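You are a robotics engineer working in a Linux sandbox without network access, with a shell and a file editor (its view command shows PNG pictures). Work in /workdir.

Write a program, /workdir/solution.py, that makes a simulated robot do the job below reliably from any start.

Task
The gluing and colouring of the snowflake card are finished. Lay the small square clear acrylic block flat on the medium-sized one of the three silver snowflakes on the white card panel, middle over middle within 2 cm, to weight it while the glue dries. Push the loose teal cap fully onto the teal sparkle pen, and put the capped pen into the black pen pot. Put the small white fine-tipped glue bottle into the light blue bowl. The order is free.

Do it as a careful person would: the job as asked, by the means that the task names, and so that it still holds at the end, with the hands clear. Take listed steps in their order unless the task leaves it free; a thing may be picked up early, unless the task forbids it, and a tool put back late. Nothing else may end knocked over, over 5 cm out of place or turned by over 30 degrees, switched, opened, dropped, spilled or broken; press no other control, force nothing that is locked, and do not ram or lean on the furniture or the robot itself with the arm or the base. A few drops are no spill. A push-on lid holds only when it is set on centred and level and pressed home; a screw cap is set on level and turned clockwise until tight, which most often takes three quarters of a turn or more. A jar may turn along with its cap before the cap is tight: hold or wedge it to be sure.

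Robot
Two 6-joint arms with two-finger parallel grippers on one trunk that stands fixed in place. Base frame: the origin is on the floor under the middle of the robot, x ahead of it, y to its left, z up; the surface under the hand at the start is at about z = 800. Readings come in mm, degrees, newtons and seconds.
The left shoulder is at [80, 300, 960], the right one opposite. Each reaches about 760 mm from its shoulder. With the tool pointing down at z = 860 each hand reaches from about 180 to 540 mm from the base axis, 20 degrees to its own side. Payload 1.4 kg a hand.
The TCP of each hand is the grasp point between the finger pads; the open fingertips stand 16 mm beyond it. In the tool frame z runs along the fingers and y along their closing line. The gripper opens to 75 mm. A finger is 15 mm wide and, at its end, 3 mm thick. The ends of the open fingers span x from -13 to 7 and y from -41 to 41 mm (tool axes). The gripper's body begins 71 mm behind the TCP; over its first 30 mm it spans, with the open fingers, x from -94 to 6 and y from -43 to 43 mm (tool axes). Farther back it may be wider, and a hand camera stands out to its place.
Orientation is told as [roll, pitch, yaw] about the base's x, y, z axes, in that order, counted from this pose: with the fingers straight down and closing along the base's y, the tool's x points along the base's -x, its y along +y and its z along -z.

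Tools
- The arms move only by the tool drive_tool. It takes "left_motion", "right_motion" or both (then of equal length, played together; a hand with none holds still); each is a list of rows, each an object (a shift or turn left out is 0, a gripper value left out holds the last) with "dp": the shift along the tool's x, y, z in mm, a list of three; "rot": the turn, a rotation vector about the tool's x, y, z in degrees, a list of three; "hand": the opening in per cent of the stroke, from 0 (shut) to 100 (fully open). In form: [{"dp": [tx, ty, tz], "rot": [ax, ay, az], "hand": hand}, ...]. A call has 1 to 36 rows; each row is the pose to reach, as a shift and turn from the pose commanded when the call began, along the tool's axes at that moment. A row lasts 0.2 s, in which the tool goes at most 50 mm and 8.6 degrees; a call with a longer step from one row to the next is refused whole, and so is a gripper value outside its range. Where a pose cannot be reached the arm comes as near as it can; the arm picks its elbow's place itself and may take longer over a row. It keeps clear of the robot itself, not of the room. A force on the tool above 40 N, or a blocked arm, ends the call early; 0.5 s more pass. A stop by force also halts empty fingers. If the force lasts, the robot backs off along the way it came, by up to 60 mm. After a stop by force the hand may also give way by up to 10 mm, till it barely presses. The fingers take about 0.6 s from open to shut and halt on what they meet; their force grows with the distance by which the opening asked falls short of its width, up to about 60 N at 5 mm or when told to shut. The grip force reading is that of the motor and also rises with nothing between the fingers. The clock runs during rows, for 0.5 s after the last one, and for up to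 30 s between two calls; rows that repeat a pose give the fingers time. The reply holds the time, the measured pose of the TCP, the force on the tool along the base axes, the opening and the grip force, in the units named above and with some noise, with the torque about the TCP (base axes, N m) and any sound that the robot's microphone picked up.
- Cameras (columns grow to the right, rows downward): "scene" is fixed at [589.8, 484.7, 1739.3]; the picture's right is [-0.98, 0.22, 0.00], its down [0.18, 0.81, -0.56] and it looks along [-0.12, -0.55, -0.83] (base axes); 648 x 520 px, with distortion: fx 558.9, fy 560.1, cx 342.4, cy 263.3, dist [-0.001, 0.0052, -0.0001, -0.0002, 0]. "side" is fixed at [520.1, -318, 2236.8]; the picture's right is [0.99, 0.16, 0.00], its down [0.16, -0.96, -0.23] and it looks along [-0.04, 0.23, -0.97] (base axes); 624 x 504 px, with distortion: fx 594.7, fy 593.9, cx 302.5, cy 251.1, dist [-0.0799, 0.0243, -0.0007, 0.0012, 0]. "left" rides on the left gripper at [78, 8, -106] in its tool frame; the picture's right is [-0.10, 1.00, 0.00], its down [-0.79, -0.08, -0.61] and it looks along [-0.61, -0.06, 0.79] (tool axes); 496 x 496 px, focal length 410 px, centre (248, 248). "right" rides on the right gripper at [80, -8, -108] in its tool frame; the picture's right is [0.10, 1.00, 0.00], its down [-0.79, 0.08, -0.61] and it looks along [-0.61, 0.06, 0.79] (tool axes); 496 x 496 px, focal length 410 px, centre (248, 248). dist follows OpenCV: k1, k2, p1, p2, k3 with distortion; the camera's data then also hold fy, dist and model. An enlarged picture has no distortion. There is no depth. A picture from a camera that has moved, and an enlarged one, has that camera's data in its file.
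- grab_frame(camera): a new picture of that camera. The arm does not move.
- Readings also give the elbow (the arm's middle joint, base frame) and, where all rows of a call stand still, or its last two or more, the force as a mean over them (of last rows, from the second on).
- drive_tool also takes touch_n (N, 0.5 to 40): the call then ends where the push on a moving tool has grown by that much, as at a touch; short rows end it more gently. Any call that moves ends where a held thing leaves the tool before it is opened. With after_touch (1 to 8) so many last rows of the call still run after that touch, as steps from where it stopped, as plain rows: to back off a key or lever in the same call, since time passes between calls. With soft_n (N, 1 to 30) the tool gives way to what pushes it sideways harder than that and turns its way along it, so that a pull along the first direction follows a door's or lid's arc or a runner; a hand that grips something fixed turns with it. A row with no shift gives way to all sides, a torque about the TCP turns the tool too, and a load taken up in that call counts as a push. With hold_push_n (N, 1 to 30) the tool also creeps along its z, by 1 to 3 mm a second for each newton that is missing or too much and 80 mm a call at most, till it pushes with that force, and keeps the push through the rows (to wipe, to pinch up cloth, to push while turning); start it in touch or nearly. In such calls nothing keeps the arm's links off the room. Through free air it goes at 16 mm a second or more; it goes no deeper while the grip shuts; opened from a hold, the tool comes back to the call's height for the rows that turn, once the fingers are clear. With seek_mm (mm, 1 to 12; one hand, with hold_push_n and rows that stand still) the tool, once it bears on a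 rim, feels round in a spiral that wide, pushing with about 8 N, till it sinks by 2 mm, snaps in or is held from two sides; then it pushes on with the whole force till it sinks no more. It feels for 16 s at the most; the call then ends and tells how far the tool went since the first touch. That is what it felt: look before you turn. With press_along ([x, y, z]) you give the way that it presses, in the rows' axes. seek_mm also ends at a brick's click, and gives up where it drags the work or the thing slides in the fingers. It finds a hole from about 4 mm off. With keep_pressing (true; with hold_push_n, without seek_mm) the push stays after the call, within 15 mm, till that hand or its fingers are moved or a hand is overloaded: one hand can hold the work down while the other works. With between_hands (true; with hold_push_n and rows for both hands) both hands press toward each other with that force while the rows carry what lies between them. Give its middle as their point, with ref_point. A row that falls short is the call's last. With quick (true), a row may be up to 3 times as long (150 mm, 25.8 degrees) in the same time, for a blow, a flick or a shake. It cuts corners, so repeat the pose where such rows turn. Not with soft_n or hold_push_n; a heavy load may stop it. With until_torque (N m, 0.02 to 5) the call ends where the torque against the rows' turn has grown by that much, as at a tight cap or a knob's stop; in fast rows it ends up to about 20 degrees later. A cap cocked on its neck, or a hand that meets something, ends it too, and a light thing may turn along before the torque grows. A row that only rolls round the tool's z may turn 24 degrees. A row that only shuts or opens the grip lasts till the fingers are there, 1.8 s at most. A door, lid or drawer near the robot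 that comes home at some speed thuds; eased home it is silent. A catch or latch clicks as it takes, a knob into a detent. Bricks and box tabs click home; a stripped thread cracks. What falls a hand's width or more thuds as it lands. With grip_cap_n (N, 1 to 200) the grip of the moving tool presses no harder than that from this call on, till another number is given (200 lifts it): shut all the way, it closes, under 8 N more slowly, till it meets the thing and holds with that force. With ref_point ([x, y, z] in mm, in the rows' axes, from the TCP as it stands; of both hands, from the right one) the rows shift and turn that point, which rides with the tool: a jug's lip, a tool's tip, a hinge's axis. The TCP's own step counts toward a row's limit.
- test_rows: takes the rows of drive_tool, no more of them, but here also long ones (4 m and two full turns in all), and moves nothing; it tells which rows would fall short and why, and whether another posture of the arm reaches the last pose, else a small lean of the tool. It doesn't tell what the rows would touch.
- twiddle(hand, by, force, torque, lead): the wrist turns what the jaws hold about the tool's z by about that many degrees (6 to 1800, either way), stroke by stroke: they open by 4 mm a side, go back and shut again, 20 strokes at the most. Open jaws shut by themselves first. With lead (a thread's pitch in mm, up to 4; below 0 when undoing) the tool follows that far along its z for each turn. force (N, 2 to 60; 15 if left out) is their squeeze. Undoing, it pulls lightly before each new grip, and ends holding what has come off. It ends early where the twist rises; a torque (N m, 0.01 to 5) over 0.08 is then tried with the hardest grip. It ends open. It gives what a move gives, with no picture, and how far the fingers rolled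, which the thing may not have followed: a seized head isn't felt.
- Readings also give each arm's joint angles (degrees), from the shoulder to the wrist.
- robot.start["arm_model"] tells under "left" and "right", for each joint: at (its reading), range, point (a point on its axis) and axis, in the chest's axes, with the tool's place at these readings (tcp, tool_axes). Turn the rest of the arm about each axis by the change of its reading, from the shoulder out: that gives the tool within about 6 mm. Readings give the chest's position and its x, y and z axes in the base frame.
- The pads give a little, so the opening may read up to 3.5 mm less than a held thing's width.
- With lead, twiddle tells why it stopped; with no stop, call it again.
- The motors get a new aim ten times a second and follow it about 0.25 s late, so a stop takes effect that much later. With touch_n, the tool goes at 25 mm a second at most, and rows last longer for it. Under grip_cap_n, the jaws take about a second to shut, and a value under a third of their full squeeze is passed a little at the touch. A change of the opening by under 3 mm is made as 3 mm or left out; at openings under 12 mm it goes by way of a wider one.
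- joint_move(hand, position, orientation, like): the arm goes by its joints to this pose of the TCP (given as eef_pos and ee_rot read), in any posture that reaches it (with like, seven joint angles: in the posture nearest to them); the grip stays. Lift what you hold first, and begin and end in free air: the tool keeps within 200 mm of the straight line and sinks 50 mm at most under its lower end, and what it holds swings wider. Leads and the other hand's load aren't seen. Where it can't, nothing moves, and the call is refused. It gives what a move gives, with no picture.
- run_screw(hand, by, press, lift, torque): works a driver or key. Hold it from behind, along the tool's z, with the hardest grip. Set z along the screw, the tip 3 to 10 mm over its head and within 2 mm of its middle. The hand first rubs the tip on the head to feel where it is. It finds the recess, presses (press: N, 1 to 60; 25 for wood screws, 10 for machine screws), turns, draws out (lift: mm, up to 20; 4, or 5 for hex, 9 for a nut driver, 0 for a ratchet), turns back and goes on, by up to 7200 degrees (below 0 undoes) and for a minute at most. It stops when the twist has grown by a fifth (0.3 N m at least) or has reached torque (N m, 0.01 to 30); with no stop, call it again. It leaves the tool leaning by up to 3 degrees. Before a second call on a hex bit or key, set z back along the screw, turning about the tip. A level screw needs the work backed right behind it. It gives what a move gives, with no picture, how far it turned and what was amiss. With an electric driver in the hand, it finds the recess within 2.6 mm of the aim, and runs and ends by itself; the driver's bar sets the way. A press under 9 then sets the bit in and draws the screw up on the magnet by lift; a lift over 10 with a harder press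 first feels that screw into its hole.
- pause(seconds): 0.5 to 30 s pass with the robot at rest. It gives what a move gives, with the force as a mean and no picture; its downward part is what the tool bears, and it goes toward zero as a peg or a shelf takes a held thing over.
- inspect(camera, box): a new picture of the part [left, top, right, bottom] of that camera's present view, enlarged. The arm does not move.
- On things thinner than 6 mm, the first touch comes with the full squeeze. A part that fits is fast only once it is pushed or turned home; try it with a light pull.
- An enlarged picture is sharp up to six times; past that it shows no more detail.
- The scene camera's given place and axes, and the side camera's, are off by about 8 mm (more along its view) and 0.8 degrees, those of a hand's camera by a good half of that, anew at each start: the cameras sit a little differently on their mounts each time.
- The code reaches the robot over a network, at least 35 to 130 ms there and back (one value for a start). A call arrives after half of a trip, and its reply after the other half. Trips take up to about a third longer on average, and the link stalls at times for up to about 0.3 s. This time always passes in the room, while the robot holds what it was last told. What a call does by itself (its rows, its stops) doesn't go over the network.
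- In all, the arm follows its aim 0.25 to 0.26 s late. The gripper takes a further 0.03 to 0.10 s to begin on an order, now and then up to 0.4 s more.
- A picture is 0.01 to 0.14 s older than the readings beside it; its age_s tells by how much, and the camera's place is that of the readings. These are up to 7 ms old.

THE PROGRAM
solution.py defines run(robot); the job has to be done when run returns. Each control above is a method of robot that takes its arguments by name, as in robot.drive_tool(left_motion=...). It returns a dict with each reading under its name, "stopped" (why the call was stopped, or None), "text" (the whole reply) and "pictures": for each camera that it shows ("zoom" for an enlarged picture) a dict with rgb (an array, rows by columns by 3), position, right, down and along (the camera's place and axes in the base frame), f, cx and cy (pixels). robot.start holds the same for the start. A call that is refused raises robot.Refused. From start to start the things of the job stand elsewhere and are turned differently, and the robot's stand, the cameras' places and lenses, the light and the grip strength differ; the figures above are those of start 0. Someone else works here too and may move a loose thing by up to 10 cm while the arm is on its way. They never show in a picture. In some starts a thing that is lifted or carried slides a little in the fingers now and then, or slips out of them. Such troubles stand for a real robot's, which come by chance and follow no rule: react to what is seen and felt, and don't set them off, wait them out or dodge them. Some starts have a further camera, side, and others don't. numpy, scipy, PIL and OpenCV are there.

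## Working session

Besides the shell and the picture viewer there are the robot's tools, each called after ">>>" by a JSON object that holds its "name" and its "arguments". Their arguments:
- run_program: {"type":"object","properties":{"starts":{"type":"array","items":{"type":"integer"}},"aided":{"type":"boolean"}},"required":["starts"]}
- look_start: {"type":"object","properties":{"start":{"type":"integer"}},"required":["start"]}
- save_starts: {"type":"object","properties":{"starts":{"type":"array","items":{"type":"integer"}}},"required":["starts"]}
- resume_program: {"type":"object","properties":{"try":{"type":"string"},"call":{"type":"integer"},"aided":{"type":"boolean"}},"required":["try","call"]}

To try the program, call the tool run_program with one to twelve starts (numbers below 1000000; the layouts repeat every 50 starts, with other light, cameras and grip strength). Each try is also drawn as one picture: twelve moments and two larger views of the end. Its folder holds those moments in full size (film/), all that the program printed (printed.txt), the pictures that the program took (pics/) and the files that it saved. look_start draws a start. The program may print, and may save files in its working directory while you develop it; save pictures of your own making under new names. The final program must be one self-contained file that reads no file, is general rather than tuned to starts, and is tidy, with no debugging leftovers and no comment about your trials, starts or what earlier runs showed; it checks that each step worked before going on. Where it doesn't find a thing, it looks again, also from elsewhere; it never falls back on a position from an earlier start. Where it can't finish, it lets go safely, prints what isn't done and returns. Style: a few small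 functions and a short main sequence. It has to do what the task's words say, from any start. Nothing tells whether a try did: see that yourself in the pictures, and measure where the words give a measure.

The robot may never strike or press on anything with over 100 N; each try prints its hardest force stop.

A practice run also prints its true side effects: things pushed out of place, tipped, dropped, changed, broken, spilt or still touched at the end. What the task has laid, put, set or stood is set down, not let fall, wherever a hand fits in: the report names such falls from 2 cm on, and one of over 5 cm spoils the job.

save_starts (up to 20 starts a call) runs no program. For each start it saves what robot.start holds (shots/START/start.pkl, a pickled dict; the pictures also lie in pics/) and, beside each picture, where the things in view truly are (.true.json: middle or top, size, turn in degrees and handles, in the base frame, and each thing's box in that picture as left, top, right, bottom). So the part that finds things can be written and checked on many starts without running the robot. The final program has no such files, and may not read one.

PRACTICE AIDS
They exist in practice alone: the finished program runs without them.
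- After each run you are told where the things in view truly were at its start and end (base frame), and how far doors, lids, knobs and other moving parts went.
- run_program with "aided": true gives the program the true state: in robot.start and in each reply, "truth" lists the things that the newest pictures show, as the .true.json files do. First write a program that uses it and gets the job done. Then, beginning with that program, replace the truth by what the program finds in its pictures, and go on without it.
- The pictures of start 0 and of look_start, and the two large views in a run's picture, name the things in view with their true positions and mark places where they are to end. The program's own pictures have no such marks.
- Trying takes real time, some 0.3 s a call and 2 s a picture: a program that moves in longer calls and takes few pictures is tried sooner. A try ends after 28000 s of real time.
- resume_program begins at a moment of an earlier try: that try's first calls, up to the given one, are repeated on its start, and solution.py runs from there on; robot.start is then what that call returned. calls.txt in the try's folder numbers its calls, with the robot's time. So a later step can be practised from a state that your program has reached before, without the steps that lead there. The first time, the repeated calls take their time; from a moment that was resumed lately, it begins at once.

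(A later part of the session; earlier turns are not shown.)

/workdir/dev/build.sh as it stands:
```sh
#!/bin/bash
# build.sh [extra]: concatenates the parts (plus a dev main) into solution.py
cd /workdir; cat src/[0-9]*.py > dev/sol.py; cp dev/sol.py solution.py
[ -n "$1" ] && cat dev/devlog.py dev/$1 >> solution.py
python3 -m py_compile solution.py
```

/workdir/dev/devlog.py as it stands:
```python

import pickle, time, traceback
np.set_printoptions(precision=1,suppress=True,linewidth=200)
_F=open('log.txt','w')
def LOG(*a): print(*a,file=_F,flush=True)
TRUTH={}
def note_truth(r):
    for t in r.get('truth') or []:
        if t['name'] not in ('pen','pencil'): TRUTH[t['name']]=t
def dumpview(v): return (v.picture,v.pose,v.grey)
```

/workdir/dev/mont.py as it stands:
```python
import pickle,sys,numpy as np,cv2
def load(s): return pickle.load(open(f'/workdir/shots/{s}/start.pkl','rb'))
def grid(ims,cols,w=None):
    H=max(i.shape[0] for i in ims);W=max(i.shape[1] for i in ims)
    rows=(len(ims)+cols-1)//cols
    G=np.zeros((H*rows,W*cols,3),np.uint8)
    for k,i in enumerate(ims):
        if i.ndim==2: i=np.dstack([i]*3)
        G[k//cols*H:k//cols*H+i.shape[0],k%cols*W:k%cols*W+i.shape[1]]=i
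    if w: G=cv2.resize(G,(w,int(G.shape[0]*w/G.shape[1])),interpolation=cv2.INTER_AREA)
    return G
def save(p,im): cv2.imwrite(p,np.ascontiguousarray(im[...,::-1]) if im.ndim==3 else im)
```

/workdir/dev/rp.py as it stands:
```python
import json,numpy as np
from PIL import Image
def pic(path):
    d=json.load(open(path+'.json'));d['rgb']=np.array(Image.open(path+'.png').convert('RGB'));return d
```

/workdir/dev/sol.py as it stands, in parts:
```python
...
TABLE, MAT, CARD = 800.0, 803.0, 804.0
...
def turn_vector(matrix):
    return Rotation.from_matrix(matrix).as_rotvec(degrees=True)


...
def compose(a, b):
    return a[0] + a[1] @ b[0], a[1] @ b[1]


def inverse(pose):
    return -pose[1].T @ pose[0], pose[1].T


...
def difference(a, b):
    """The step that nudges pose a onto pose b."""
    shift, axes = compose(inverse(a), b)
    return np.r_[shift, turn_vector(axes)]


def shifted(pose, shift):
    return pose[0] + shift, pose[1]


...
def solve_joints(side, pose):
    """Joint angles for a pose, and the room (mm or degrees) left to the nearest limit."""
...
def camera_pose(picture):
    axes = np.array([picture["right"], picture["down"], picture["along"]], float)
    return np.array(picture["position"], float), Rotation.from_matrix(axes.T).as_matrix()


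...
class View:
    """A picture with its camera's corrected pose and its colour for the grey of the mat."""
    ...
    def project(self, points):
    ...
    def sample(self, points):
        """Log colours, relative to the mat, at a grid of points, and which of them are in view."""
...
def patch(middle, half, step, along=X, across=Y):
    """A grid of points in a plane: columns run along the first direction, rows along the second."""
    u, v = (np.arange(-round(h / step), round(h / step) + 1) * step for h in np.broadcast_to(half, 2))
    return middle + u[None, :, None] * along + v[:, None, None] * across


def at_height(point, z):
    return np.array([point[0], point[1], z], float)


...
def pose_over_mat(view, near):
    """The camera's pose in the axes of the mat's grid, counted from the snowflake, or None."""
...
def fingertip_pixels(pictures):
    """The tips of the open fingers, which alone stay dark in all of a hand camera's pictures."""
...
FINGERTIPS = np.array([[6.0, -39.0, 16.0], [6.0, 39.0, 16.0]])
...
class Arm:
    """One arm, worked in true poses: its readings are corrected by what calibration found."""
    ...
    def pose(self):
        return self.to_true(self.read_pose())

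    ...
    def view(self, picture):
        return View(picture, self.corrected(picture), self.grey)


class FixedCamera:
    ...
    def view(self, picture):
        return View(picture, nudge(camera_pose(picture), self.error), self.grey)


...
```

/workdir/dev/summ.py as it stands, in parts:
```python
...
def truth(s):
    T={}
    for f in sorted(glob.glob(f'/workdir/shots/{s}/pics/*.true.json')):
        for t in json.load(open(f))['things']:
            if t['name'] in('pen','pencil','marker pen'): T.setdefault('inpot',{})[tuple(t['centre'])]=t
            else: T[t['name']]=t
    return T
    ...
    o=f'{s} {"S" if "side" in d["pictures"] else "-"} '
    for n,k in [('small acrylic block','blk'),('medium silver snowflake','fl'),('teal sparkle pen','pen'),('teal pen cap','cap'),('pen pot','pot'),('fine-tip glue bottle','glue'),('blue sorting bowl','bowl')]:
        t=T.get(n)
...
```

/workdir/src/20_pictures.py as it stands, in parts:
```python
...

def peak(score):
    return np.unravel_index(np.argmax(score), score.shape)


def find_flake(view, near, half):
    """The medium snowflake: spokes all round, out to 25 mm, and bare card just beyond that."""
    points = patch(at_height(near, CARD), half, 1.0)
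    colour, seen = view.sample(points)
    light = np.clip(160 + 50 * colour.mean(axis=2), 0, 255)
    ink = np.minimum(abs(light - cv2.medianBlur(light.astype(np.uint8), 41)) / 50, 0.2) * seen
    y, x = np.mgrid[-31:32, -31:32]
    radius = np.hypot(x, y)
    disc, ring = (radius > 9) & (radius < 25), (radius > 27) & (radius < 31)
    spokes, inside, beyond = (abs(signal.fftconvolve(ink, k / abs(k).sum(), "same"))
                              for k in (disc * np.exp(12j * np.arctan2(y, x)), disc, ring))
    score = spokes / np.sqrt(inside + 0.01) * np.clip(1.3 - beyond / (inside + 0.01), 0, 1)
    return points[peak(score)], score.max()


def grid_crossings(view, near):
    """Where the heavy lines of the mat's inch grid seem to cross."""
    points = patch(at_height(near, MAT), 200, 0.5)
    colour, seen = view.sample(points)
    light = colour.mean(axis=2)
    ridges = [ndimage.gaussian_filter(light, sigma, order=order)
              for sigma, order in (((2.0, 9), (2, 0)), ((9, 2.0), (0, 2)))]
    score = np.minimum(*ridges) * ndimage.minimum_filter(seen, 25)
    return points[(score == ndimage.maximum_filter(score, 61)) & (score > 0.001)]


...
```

View /workdir/v/a.png

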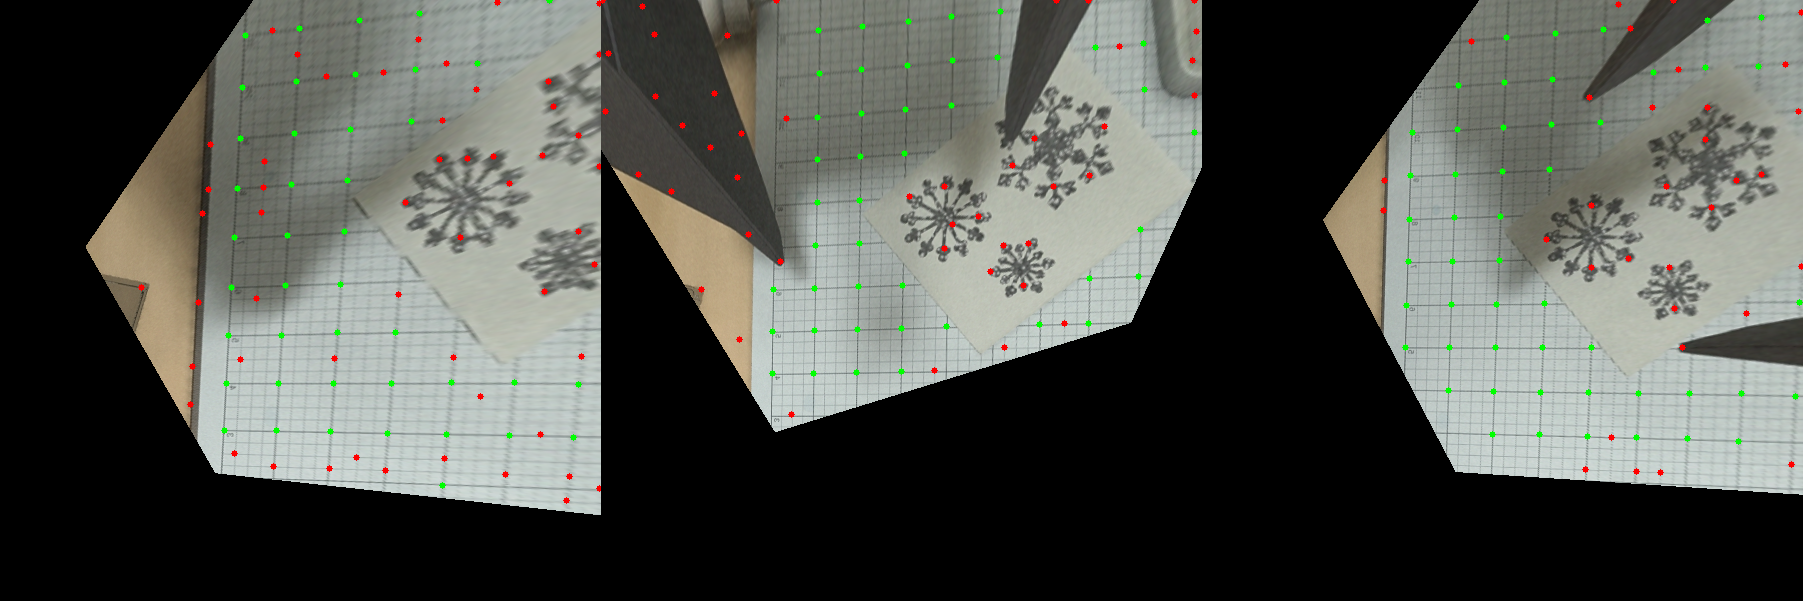

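```bash
cd /workdir && python3 -c "
import sys,time; sys.path.insert(0,'dev')
import sol
from sol import *
from rp import pic
from mont import *
np.set_printoptions(precision=1,suppress=True)
fl=np.array([665,71,804.]);true=np.array([677,53,804.])
ims=[]
ff=sol.find_flake
def f2(v,n,h):
    r=ff(v,n,h);print('  ',r)
    col,seen=v.sample(patch(at_height(n,MAT),110,.5));ims.append(np.clip(np.exp(col)*170*seen[...,None],0,255).astype(np.uint8))
    return r[0],1
sol.find_flake=f2
for f in ['012_left','016_left','020_left','024_left','028_left']:
    p=pic('runs/008_start17/pics/'+f);v=View(p,camera_pose(p),np.full(3,170.))
    o=pose_over_mat(v,fl)
    T=shifted(o,true);print(f,T[0]-v.pose[0],turn_vector(T[1]@v.pose[1].T),'cam axes',difference(v.pose,T))
save('v/a.png',grid(ims,3))
"
```

```text
   (array([699.,  54., 804.]), np.float64(0.06387414456652987))
012_left [ 3.6  5.7 -8.9] [ 0.7  4.4 -0.9] cam axes [ 4.6 -2.3  9.9  2.5  2.3  3. ]
   (array([730.,  26., 804.]), np.float64(0.04455946123719546))
016_left [  3.1   9.8 -11. ] [ 1.2  3.5 -1.1] cam axes [  9.5 -11.7   0.2   3.6  -1.4  -0.3]
   (array([697.,  26., 804.]), np.float64(0.08983713552231931))
020_left [  1.8   7.1 -11.3] [ 0.1  3.3 -0.9] cam axes [  2.  -13.2  -1.6   1.1  -2.1  -2.5]
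   (array([688.,  26., 804.]), np.float64(0.05482260070200725))
024_left [  9.4  11.2 -15. ] [ 0.3  3.6 -0.9] cam axes [ -0.4 -20.9   1.8  -0.6  -3.   -2.2]
   (array([710.,  36., 804.]), np.float64(0.04224469879215428))
028_left [-1.2  9.4 -7.9] [ 0.8  3.7 -1.1] cam axes [ 7.6 -9.6 -1.6  3.6 -1.5 -0.3]
```

View /workdir/v/a.png

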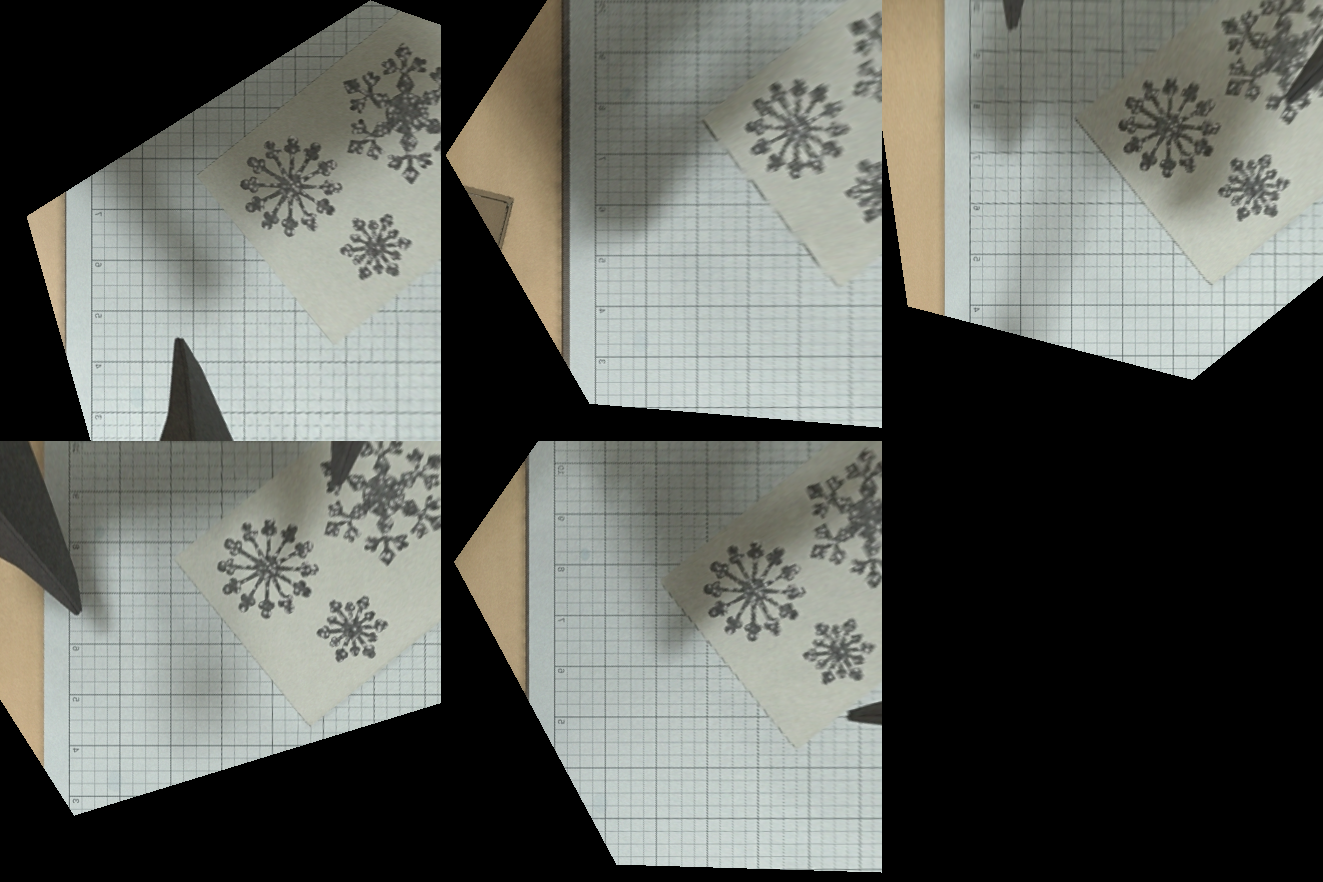

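```bash
cd /workdir && python3 - <<'EOF'
s=open('src/20_pictures.py').read()
old=s[s.index('def find_flake'):s.index('def grid_crossings')]
new='''def find_flake(view, near, half):
    """The medium snowflake: spokes all round, out to 25 mm, and bare card just beyond that."""
    points = patch(at_height(near, CARD), half, 1.0)
    colour, seen = view.sample(points)
    light = np.clip(160 + 50 * colour.mean(axis=2), 0, 255)
    ink = np.clip((light - cv2.medianBlur(light.astype(np.uint8), 41)) / 50, -0.2, 0.2) * seen
    y, x = np.mgrid[-31:32, -31:32]
    radius = np.hypot(x, y)
    disc, ring = (radius > 9) & (radius < 25), (radius > 27) & (radius < 31)
    star = disc * np.exp(12j * np.arctan2(y, x))
    spokes, glitter, inside, beyond = (abs(signal.fftconvolve(image, k / abs(k).sum(), "same")) for image, k in
                                       ((ink, star), (abs(ink), star), (abs(ink), disc), (abs(ink), ring)))
    score = np.maximum(spokes, glitter) / np.sqrt(inside + 0.01) * np.clip(1.3 - beyond / (inside + 0.01), 0, 1)
    return points[peak(score)], score.max()


'''
open('src/20_pictures.py','w').write(s.replace(old,new))
EOF
dev/build.sh; cat > dev/t_flake.py <<'EOF'
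import sys,time,json; sys.path.insert(0,'/workdir/dev')
import sol
from sol import *
from rp import pic
from mont import *
np.set_printoptions(precision=3,suppress=True,linewidth=200)
pk=sol.peak;LAST={}
def p2(s):
    i=pk(s);s2=s.copy();s2[max(0,i[0]-12):i[0]+13,max(0,i[1]-12):i[1]+13]=0;LAST['second']=s2.max();return i
sol.peak=p2
for cam in ('scene','side'):
    R=[]
    for s in range(40):
        p=load(s)['pictures'][cam];v=View(p,camera_pose(p),np.full(3,170.))
        T=[t for t in json.load(open(f'/workdir/shots/{s}/pics/000_scene.true.json')) ] if 0 else None
        f,sc=find_flake(v,[620,0],(330,400));R.append((sc,LAST['second']))
    R=np.array(R);print(cam,'true',np.sort(R[:,0])[:6],'second',np.sort(R[:,1])[-6:],'ratio',np.sort(R[:,0]/R[:,1])[:5])
fl=np.array([665,71,804.])
ff=sol.find_flake
def f2(v,n,h):
    r=ff(v,n,h);print('  ',r[0],round(r[1],3),round(LAST['second'],3));return r
sol.find_flake=f2
for f in ['012_left','016_left','020_left','024_left','028_left']:
    p=pic('/workdir/runs/008_start17/pics/'+f);pose_over_mat(View(p,camera_pose(p),np.full(3,170.)),fl)
EOF
python3 dev/t_flake.py
```

```text
scene true [0.073 0.082 0.084 0.092 0.097 0.109] second [0.079 0.079 0.082 0.085 0.089 0.105] ratio [1.046 1.116 1.216 1.358 1.579]
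side true [0.11  0.123 0.124 0.128 0.13  0.131] second [0.067 0.067 0.073 0.082 0.086 0.096] ratio [1.589 1.825 1.934 1.964 2.234]
   [699.  54. 804.] 0.163 0.048
   [730.  26. 804.] 0.19 0.035
   [697.  26. 804.] 0.163 0.045
   [688.  26. 804.] 0.165 0.047
   [710.  36. 804.] 0.181 0.048
```

```bash
cd /workdir && cat dev/summ.py | head -12; python3 - <<'EOF'
import sys,time,json; sys.path.insert(0,'/workdir/dev')
import sol
from sol import *
from mont import *
import io,contextlib
with contextlib.redirect_stdout(io.StringIO()):
    from summ import truth
np.set_printoptions(precision=3,suppress=True,linewidth=200)
pk=sol.peak;LAST={}
def p2(s):
    i=pk(s);s2=s.copy();s2[max(0,i[0]-100):i[0]+101,max(0,i[1]-100):i[1]+101]=0;LAST['second']=s2.max();LAST['d']=np.subtract(pk(s2),i)[::-1];return i
sol.peak=p2
for s in range(40):
    p=load(s)['pictures']['scene'];v=View(p,camera_pose(p),np.full(3,170.))
    f,sc=find_flake(v,[620,0],(330,400))
    T=truth(s);T=T['medium silver snowflake'] if isinstance(T,dict) else None
    if sc/LAST['second']<2 or np.linalg.norm(f-T['centre'])>35: print(s,round(sc,3),round(LAST['second'],3),LAST['d'],f-T['centre'])
EOF
```

```text
import json,pickle,glob,sys,os
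def truth(s):
    T={}
    for f in sorted(glob.glob(f'/workdir/shots/{s}/pics/*.true.json')):
        for t in json.load(open(f))['things']:
            if t['name'] in('pen','pencil','marker pen'): T.setdefault('inpot',{})[tuple(t['centre'])]=t
            else: T[t['name']]=t
    return T
if __name__=='__main__':
  names=set()
  for s in range(0,20):
    T=truth(s); d=pickle.load(open(f'/workdir/shots/{s}/start.pkl','rb'))
5 0.141 0.077 [ 156 -194] [-2. -1.  0.]
6 0.073 0.065 [ 163 -189] [15. -9.  0.]
14 0.144 0.082 [ 157 -166] [-13.  -4.   0.]
15 0.109 0.069 [ 154 -167] [10.  1.  0.]
20 0.17 0.105 [ 156 -184] [-6. 17.  0.]
21 0.097 0.071 [-154  163] [ 155. -164.    0.]
27 0.163 0.089 [ 156 -185] [-3. -1.  0.]
29 0.148 0.079 [ 164 -198] [  2. -17.   0.]
30 0.084 0.069 [-156  170] [ 148. -177.    0.]
33 0.15 0.085 [ 160 -164] [5. 6. 0.]
38 0.082 0.079 [ 152 -185] [-9. 17.  0.]
```

```bash
cd /workdir && python3 - <<'EOF'
s=open('src/20_pictures.py').read()
old=s[s.index('def find_flake'):s.index('def grid_crossings')]
new='''def averaged(image, kernel):
    return signal.fftconvolve(image, kernel / abs(kernel).sum(), "same")


def find_flake(view, near, half):
    """The medium silver snowflake: untinted spokes all round, out to 25 mm, then bare card."""
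    points = patch(at_height(near, CARD), half, 1.0)
    colour, seen = view.sample(points)
    light = np.clip(160 + 50 * colour.mean(axis=2), 0, 255)
    ink = np.clip((light - cv2.medianBlur(light.astype(np.uint8), 41)) / 50, -0.2, 0.2) * seen
    y, x = np.mgrid[-31:32, -31:32]
    radius = np.hypot(x, y)
    disc, ring = (radius > 9) & (radius < 25), (radius > 27) & (radius < 31)
    star = disc * np.exp(12j * np.arctan2(y, x))
    spokes = np.maximum(abs(averaged(ink, star)), abs(averaged(abs(ink), star)))
    inside, beyond = averaged(abs(ink), disc) + 0.01, averaged(abs(ink), ring)
    tint = averaged(teal(colour), disc) - averaged(teal(colour), ring)
    score = spokes / np.sqrt(inside) * np.clip(1.3 - beyond / inside, 0, 1) * np.clip(1.5 - 12 * tint, 0, 1)
    return points[peak(score)], score.max()


'''
s=s.replace(old,new).replace('''def peak(score):''','''def teal(colour):
    return colour[..., 1] - colour[..., 0]


def peak(score):''')
open('src/20_pictures.py','w').write(s)
EOF
dev/build.sh; cat > dev/t_flake2.py <<'EOF'
import sys,time,json; sys.path.insert(0,'/workdir/dev')
import sol
from sol import *
from mont import *
from summ import truth
np.set_printoptions(precision=3,suppress=True,linewidth=200)
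pk=sol.peak;LAST={}
def p2(s):
    i=pk(s);s2=s.copy();s2[max(0,i[0]-100):i[0]+101,max(0,i[1]-100):i[1]+101]=0;LAST['second']=s2.max();LAST['d']=np.subtract(pk(s2),i)[::-1];return i
sol.peak=p2
for s in range(40):
  for cam in ('scene','side'):
    p=load(s)['pictures'][cam];v=View(p,camera_pose(p),np.full(3,170.))
    f,sc=find_flake(v,[620,0],(330,400))
    T=truth(s)['medium silver snowflake']
    if sc/LAST['second']<2 or np.linalg.norm(f-T['centre'])>35: print(s,cam,round(sc,3),round(LAST['second'],3),LAST['d'],f-T['centre'])
EOF
python3 dev/t_flake2.py; python3 dev/t_flake.py | tail -5
```

```text
6 scene 0.073 0.059 [ 163 -189] [15. -9.  0.]
15 scene 0.109 0.058 [ 154 -167] [10.  1.  0.]
21 scene 0.086 0.071 [-154  163] [ 155. -164.    0.]
30 scene 0.069 0.058 [ 156 -170] [-8. -7.  0.]
38 scene 0.082 0.061 [ 152 -185] [-9. 17.  0.]
   [699.  54. 804.] 0.163 0.048
   [730.  26. 804.] 0.19 0.035
   [697.  26. 804.] 0.163 0.045
   [688.  26. 804.] 0.165 0.047
   [710.  36. 804.] 0.181 0.048
```

```bash
cd /workdir && python3 - <<'EOF'
import sys,time,json; sys.path.insert(0,'/workdir/dev')
from sol import *
from mont import *
from summ import truth
ims=[]
for s in (6,21,30,38):
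    p=load(s)['pictures']['scene'];v=View(p,camera_pose(p),np.full(3,170.))
    T=np.array(truth(s)['medium silver snowflake']['centre'])
    col,seen=v.sample(patch(at_height(T+[60,-70,0],MAT),180,1.));ims.append(np.clip(np.exp(col)*170*seen[...,None],0,255).astype(np.uint8))
save('v/a.png',grid(ims,4))
EOF
```

```text
(no output)
```

View /workdir/v/a.png

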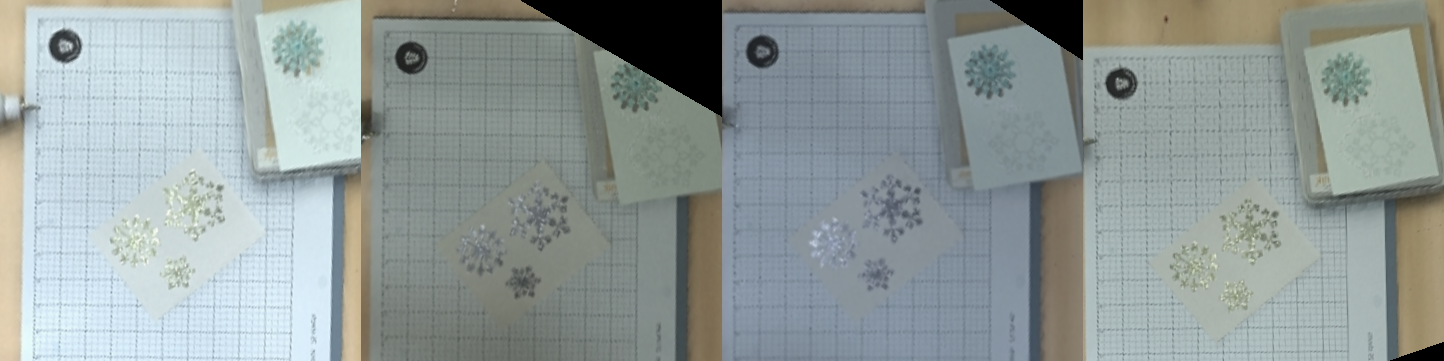

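```bash
cd /workdir && python3 - <<'EOF'
import sys,time,json; sys.path.insert(0,'/workdir/dev')
from sol import *
from mont import *
from summ import truth
np.set_printoptions(precision=3,suppress=True,linewidth=200)
R=[]
y, x = np.mgrid[-31:32, -31:32];radius = np.hypot(x, y)
disc, ring = (radius > 9) & (radius < 25), (radius > 27) & (radius < 31)
for s in range(40):
    p=load(s)['pictures']['scene'];v=View(p,camera_pose(p),np.full(3,170.))
    T=np.array(truth(s)['medium silver snowflake']['centre']);r=[]
    f,sc=find_flake(v,T,45)
    for c in (f,f+[158,-178,0]):
        if c is not f:
            pts=patch(c,25,1.);col,seen=v.sample(pts)
            if not seen.all(): r+=[np.nan]*2;continue
            c=pts[peak(ndimage.gaussian_filter(teal(col),10))]
        col,seen=v.sample(patch(c,31,1.));t=teal(col)
        r+=[t[disc].mean()-t[ring].mean(),t[radius<20].mean()-t[ring].mean()]
    R.append(r)
R=np.array(R)
for k in range(4): print(np.sort(R[:,k])[[0,1,2,10,20,-3,-2,-1]] if k<2 else np.sort(R[:,k])[:12])
EOF
```

```text
[-0.016 -0.002 -0.002  0.001  0.004  0.012  0.014  0.015]
[-0.018 -0.002 -0.002  0.001  0.005  0.015  0.017  0.018]
[0.045 0.047 0.048 0.053 0.063 0.065 0.065 0.068 0.069 0.069 0.074 0.08 ]
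[0.068 0.068 0.068 0.072 0.085 0.088 0.089 0.091 0.092 0.094 0.098 0.1  ]
```

```bash
cd /workdir && sed -i 's/np.clip(1.5 - 12 \* tint, 0, 1)/np.clip(1.5 - 30 * tint, 0, 1)/' src/20_pictures.py && dev/build.sh && python3 dev/t_flake2.py; dev/build.sh m_data.py
```

```text
6 scene 0.073 0.041 [-388  251] [15. -9.  0.]
21 scene 0.071 0.047 [-323  -91] [ 1. -1.  0.]
30 scene 0.069 0.044 [-363  -35] [-8. -7.  0.]
```

>>> {"name": "run_program", "arguments": {"starts": [17], "aided": true}}

```text
start 17: the program ran to its end; ended at 107 s after 80 calls; force stops 0; side effects: none; picture: runs/009_start17/film.png
truly, at the start (base frame, mm): small acrylic block middle [503.0, 108.0, 805.0], turned -76.0 degrees; medium silver snowflake middle [677.0, 53.0, 804.0], turned -88.0 degrees; teal sparkle pen middle [445.0, 149.0, 806.0], turned -90.0 degrees; pen pot middle [459.0, 315.0, 849.0], turned -40.0 degrees; fine-tip glue bottle middle [525.0, -70.0, 812.0], turned -90.0 degrees; blue sorting bowl middle [367.0, -214.0, 821.0], turned 139.0 degrees; pencil middle [429.0, 304.0, 889.0], turned 22.0 degrees; marker pen middle [448.0, 327.0, 871.0], turned 67.0 degrees; pen middle [455.0, 287.0, 875.0], turned 80.0 degrees; pen middle [465.0, 343.0, 875.0], turned -104.0 degrees; pen middle [480.0, 296.0, 875.0], turned 142.0 degrees; pencil middle [489.0, 326.0, 889.0], turned -159.0 degrees; silver sparkle pen middle [614.0, -318.0, 806.0], turned 95.0 degrees; teal pen cap middle [510.0, 180.0, 820.0], turned -90.0 degrees; silver pen cap middle [619.0, -374.0, 806.0], turned 95.0 degrees; gold sparkle pen middle [651.0, -322.0, 806.0], turned 98.0 degrees
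truly, at the end (base frame, mm): small acrylic block middle [503.0, 108.0, 805.0], turned -76.0 degrees; medium silver snowflake middle [677.0, 53.0, 804.0], turned -88.0 degrees; teal sparkle pen middle [445.0, 149.0, 806.0], turned -90.0 degrees; pen pot middle [459.0, 315.0, 849.0], turned -40.0 degrees; fine-tip glue bottle middle [525.0, -70.0, 812.0], turned -90.0 degrees; blue sorting bowl middle [367.0, -214.0, 821.0], turned 139.0 degrees; pencil middle [445.0, 305.0, 875.0], turned 11.0 degrees; pen middle [455.0, 287.0, 875.0], turned 80.0 degrees; marker pen middle [448.0, 327.0, 871.0], turned 67.0 degrees; pen middle [465.0, 343.0, 875.0], turned -104.0 degrees; pencil middle [489.0, 326.0, 889.0], turned -164.0 degrees; pen middle [480.0, 296.0, 875.0], turned 142.0 degrees; teal pen cap middle [510.0, 180.0, 820.0], turned -90.0 degrees; large acrylic block middle [605.0, 325.0, 806.0], turned -82.0 degrees; white background card middle [620.0, 450.0, 800.0], turned -94.0 degrees
```

```bash
cd /workdir && cat runs/009_start17/log.txt; python3 - <<'EOF'
import sys; sys.path.insert(0,'/workdir/dev')
from summ import truth
T=truth(17)
for t in T['inpot'].values(): print(t)
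EOF
```

```text
flake err [ 5.2 40.1  0. ] [0.  0.  4.2] t 55.1 cpu 3.2
left [-4.5  0.2  0.1  3.7 -1.5 -0.2 -0.1  0.  -0.   0.4  0.9  3.1 -0.4 -0.2  0.5 -1.3 -6.2  1.6  0.   0.   0.1]
right [ 3.5 -0.1 -0.5 -4.2  0.3 -0.5 -0.  -0.1  0.   1.7 -2.3  5.  -0.3  0.3 -1.6  4.5 -2.3  8.8  0.1  0.2 -0.2]
touch pitch 60 tips z [798.  798.1] [0.6, -0.1, 8.1]
touch pitch 42 tips z [797.3 797.1] [-1.6, -0.1, 5.3]
{'name': 'pencil', 'centre': [429.0, 304.0, 889.0], 'size': [172.0, 8.0, 8.0], 'yaw': 22.0, 'tilt': 83, 'foot_top_z': [803.0, 975.0], 'box': [363, 408, 373, 417]}
{'name': 'marker pen', 'centre': [448.0, 327.0, 871.0], 'size': [135.0, 20.0, 18.0], 'yaw': 67.0, 'tilt': 90, 'foot_top_z': [804.0, 939.0], 'box': [361, 420, 379, 431]}
{'name': 'pen', 'centre': [455.0, 287.0, 875.0], 'size': [142.0, 12.0, 10.0], 'yaw': 80.0, 'tilt': 83, 'foot_top_z': [803.0, 946.0], 'box': [353, 400, 361, 416]}
{'name': 'pen', 'centre': [465.0, 343.0, 875.0], 'size': [142.0, 12.0, 10.0], 'yaw': -104.0, 'tilt': 91, 'foot_top_z': [803.0, 946.0], 'box': [361, 432, 376, 443]}
{'name': 'pen', 'centre': [480.0, 296.0, 875.0], 'size': [142.0, 12.0, 10.0], 'yaw': 142.0, 'tilt': 97, 'foot_top_z': [803.0, 946.0], 'box': [344, 415, 350, 424]}
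{'name': 'pencil', 'centre': [489.0, 326.0, 889.0], 'size': [172.0, 8.0, 8.0], 'yaw': -159.0, 'tilt': 96, 'foot_top_z': [803.0, 975.0], 'box': [350, 431, 356, 443]}
```

View /workdir/runs/009_start17/film.png

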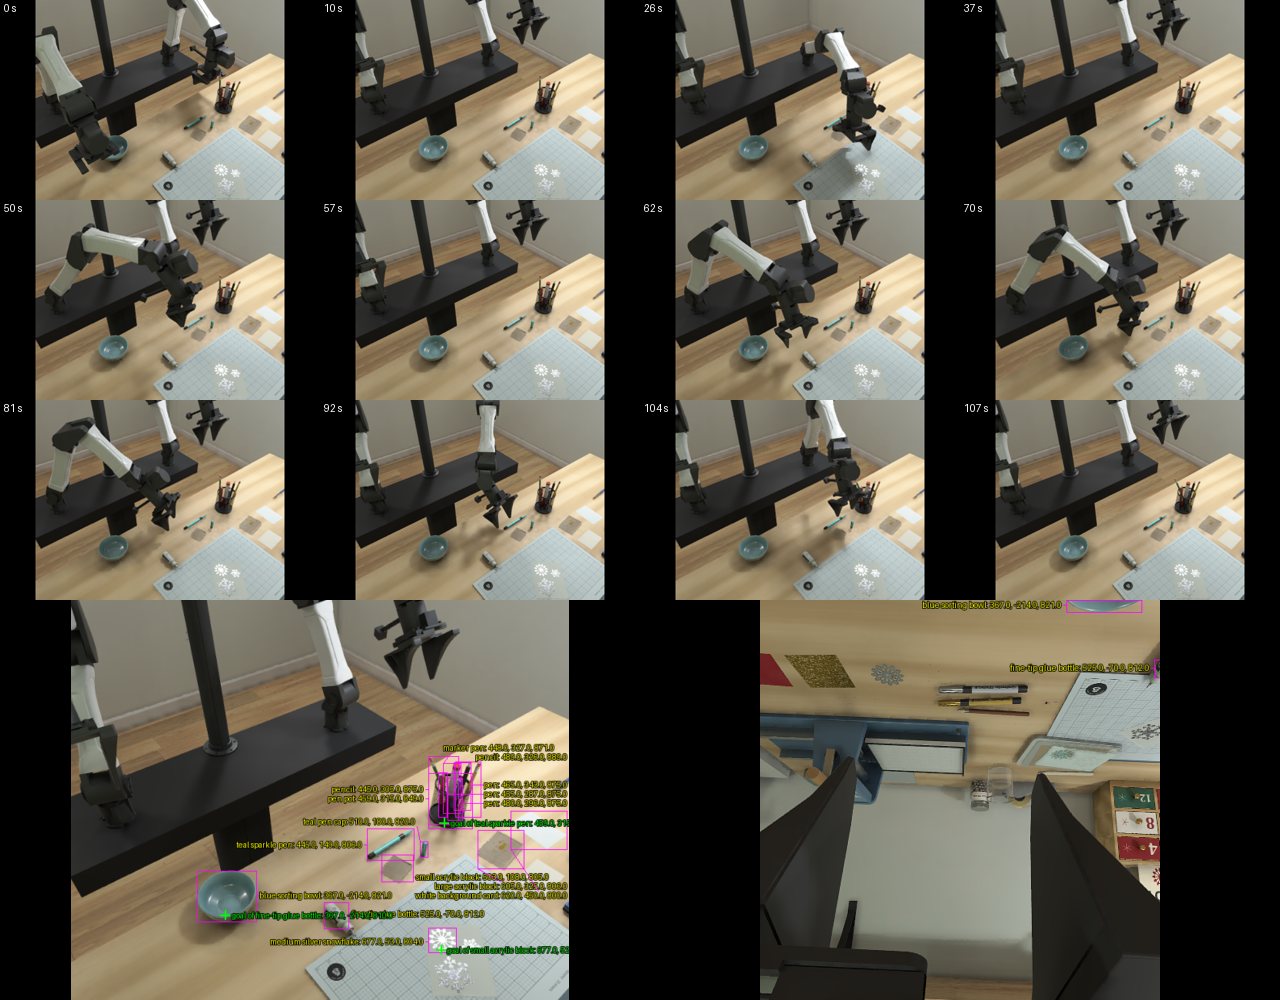

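```bash
cd /workdir && ls runs/009_start17/film runs/009_start17/pics | tr '\n' ' ' | sed 's/[0-9]*_[a-z]*.json//g'; python3 - <<'EOF'
import sys,glob; sys.path.insert(0,'/workdir/dev')
from mont import *
from PIL import Image
fs=sorted(glob.glob('runs/009_start17/film/*.png'))[:12]
ims=[np.array(Image.open(f).convert('RGB')) for f in fs];print(ims[0].shape)
save('v/a.png',grid([cv2.resize(i[110:310,400:580],None,fx=1.4,fy=1.4) for i in ims],6))
EOF
```

```text
runs/009_start17/film: 00_0s.png 01_10s.png 02_26s.png 03_37s.png 04_50s.png 05_57s.png 06_62s.png 07_70s.png 08_81s.png 09_92s.png 10_104s.png 11_107s.png  runs/009_start17/pics:  000_left.png  000_right.png  000_scene.png  000_side.png  008_scene.png  012_left.png  016_left.png  019_left.png  023_left.png  027_left.png  034_right.png  037_right.png  041_right.png  044_zoom.png  045_scene.png  046_scene.png  047_zoom.png  048_side.png  049_side.png  050_zoom.png  051_zoom.png  052_zoom.png  053_zoom.png  054_zoom.png  055_zoom.png  059_right.png  060_scene.png  062_right.png  063_scene.png  084_left.png  085_scene.png  089_left.png  090_scene.png  094_left.png  095_scene.png (400, 640, 3)
```

View /workdir/v/a.png

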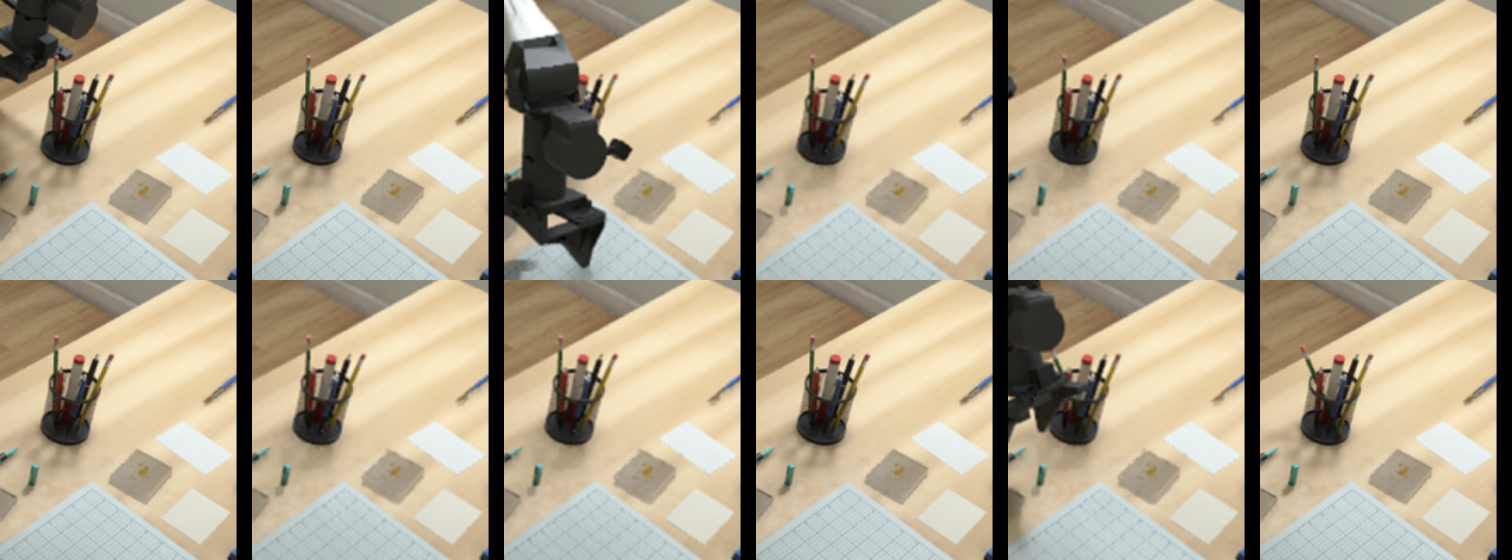

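```bash
cd /workdir && cat >> dev/rp.py <<'EOF'
import glob,pickle
class Fake:
    def __init__(s,start): s.start=start
def fake(run):
    st={'pictures':{n:pic(f'{run}/pics/000_{n}') for n in ('left','right','scene')}}
    n=int(run.split('start')[-1])
    d=pickle.load(open(f'/workdir/shots/{n}/start.pkl','rb'))
    return Fake(d)
EOF
python3 - <<'EOF'
import sys; sys.path.insert(0,'/workdir/dev')
from sol import *
from rp import *
from mont import *
np.set_printoptions(precision=1,suppress=True,linewidth=200)
run='runs/009_start17';rb=fake(run);true=np.array([677,53,804.]);fl=np.array([665,71,804.])
ims=[]
for n,fs in (('left',[12,16,19,23,27]),('right',[34,37,41])):
    a=Arm(rb,n,dict(rb.start));print(a.mount[0]);P=[]
    for f in fs:
        p=pic(f'{run}/pics/{f:03d}_{n}');v=a.view(p);o=pose_over_mat(v,fl);P.append(p)
        T=shifted(o,true);tool=compose(v.pose,inverse(a.mount));q=solve_joints(a.side,tool)[0]
        tt=compose(T,inverse(a.mount))
        print(n,f,'q',q,'dp',tt[0]-tool[0],'rot',turn_vector(T[1]@v.pose[1].T),'tool',difference(tool,tt))
        if n=='right': ims.append(p['rgb'])
    tips=fingertip_pixels(P);print(tips.ravel(),View(p,a.mount,0).project(FINGERTIPS).ravel())
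save('v/a.png',grid(ims,3))
EOF
```

```text
[  79.5    8.2 -107.5]
left 12 q [20.2 58.1 44.1 48.8 97.4 77.3] dp [ -2.    5.3 -15.4] rot [ 0.7  4.6 -0.9] tool [-0.3 11.  12.1 -4.   2.2  0.9]
left 16 q [21.9 33.7 91.5  9.7 91.   0.9] dp [  0.7   8.9 -19.7] rot [ 1.2  3.5 -0.9] tool [15.7  8.5 12.1  0.7  3.7  0.6]
left 19 q [ 16.1  58.7  43.2  48.6  70.8 -44.8] dp [ -2.8   6.9 -14.4] rot [ 0.2  3.3 -0.9] tool [14.1 -1.5  7.8  3.   1.5 -0.7]
left 23 q [ 22.7  53.1  54.7  42.9  86.  -72.2] dp [  2.4  11.8 -17.4] rot [ 0.3  3.6 -0.9] tool [15.4 -6.2 13.2  3.8 -0.3  0. ]
left 27 q [21.7 59.8 35.7 54.4 90.6  0.8] dp [ -5.3   7.6 -15.5] rot [ 0.9  3.6 -1.2] tool [14.4  5.2  9.6  1.   3.7  0.8]
[137.6 226.  362.4 207. ] [135.2 208.2 357.6 189.4]
[  79.7   -7.2 -107.4]
right 34 q [32.4 48.  66.6 20.  90.6  0.4] dp [-4.8 15.4 10. ] rot [ 1.  -4.7  1. ] tool [-10.   15.6  -4.2   0.5  -4.5  -1.8]
right 37 q [ 15.9  50.9  33.6  69.6  65.9 -54.9] dp [-10.4  13.    0.7] rot [-0.1 -5.8  1.2] tool [-9.4 13.3  3.1  4.1 -1.7 -3.9]
right 41 q [32.3 51.4 34.  64.4 90.2  0.6] dp [-7.4 15.9  0.6] rot [ 1.3 -4.7  1.1] tool [-2.  17.4  0.6  0.6 -4.7 -1.6]
[111.2 193.  348.8 215. ] [134.  190.2 356.5 209.1]
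```

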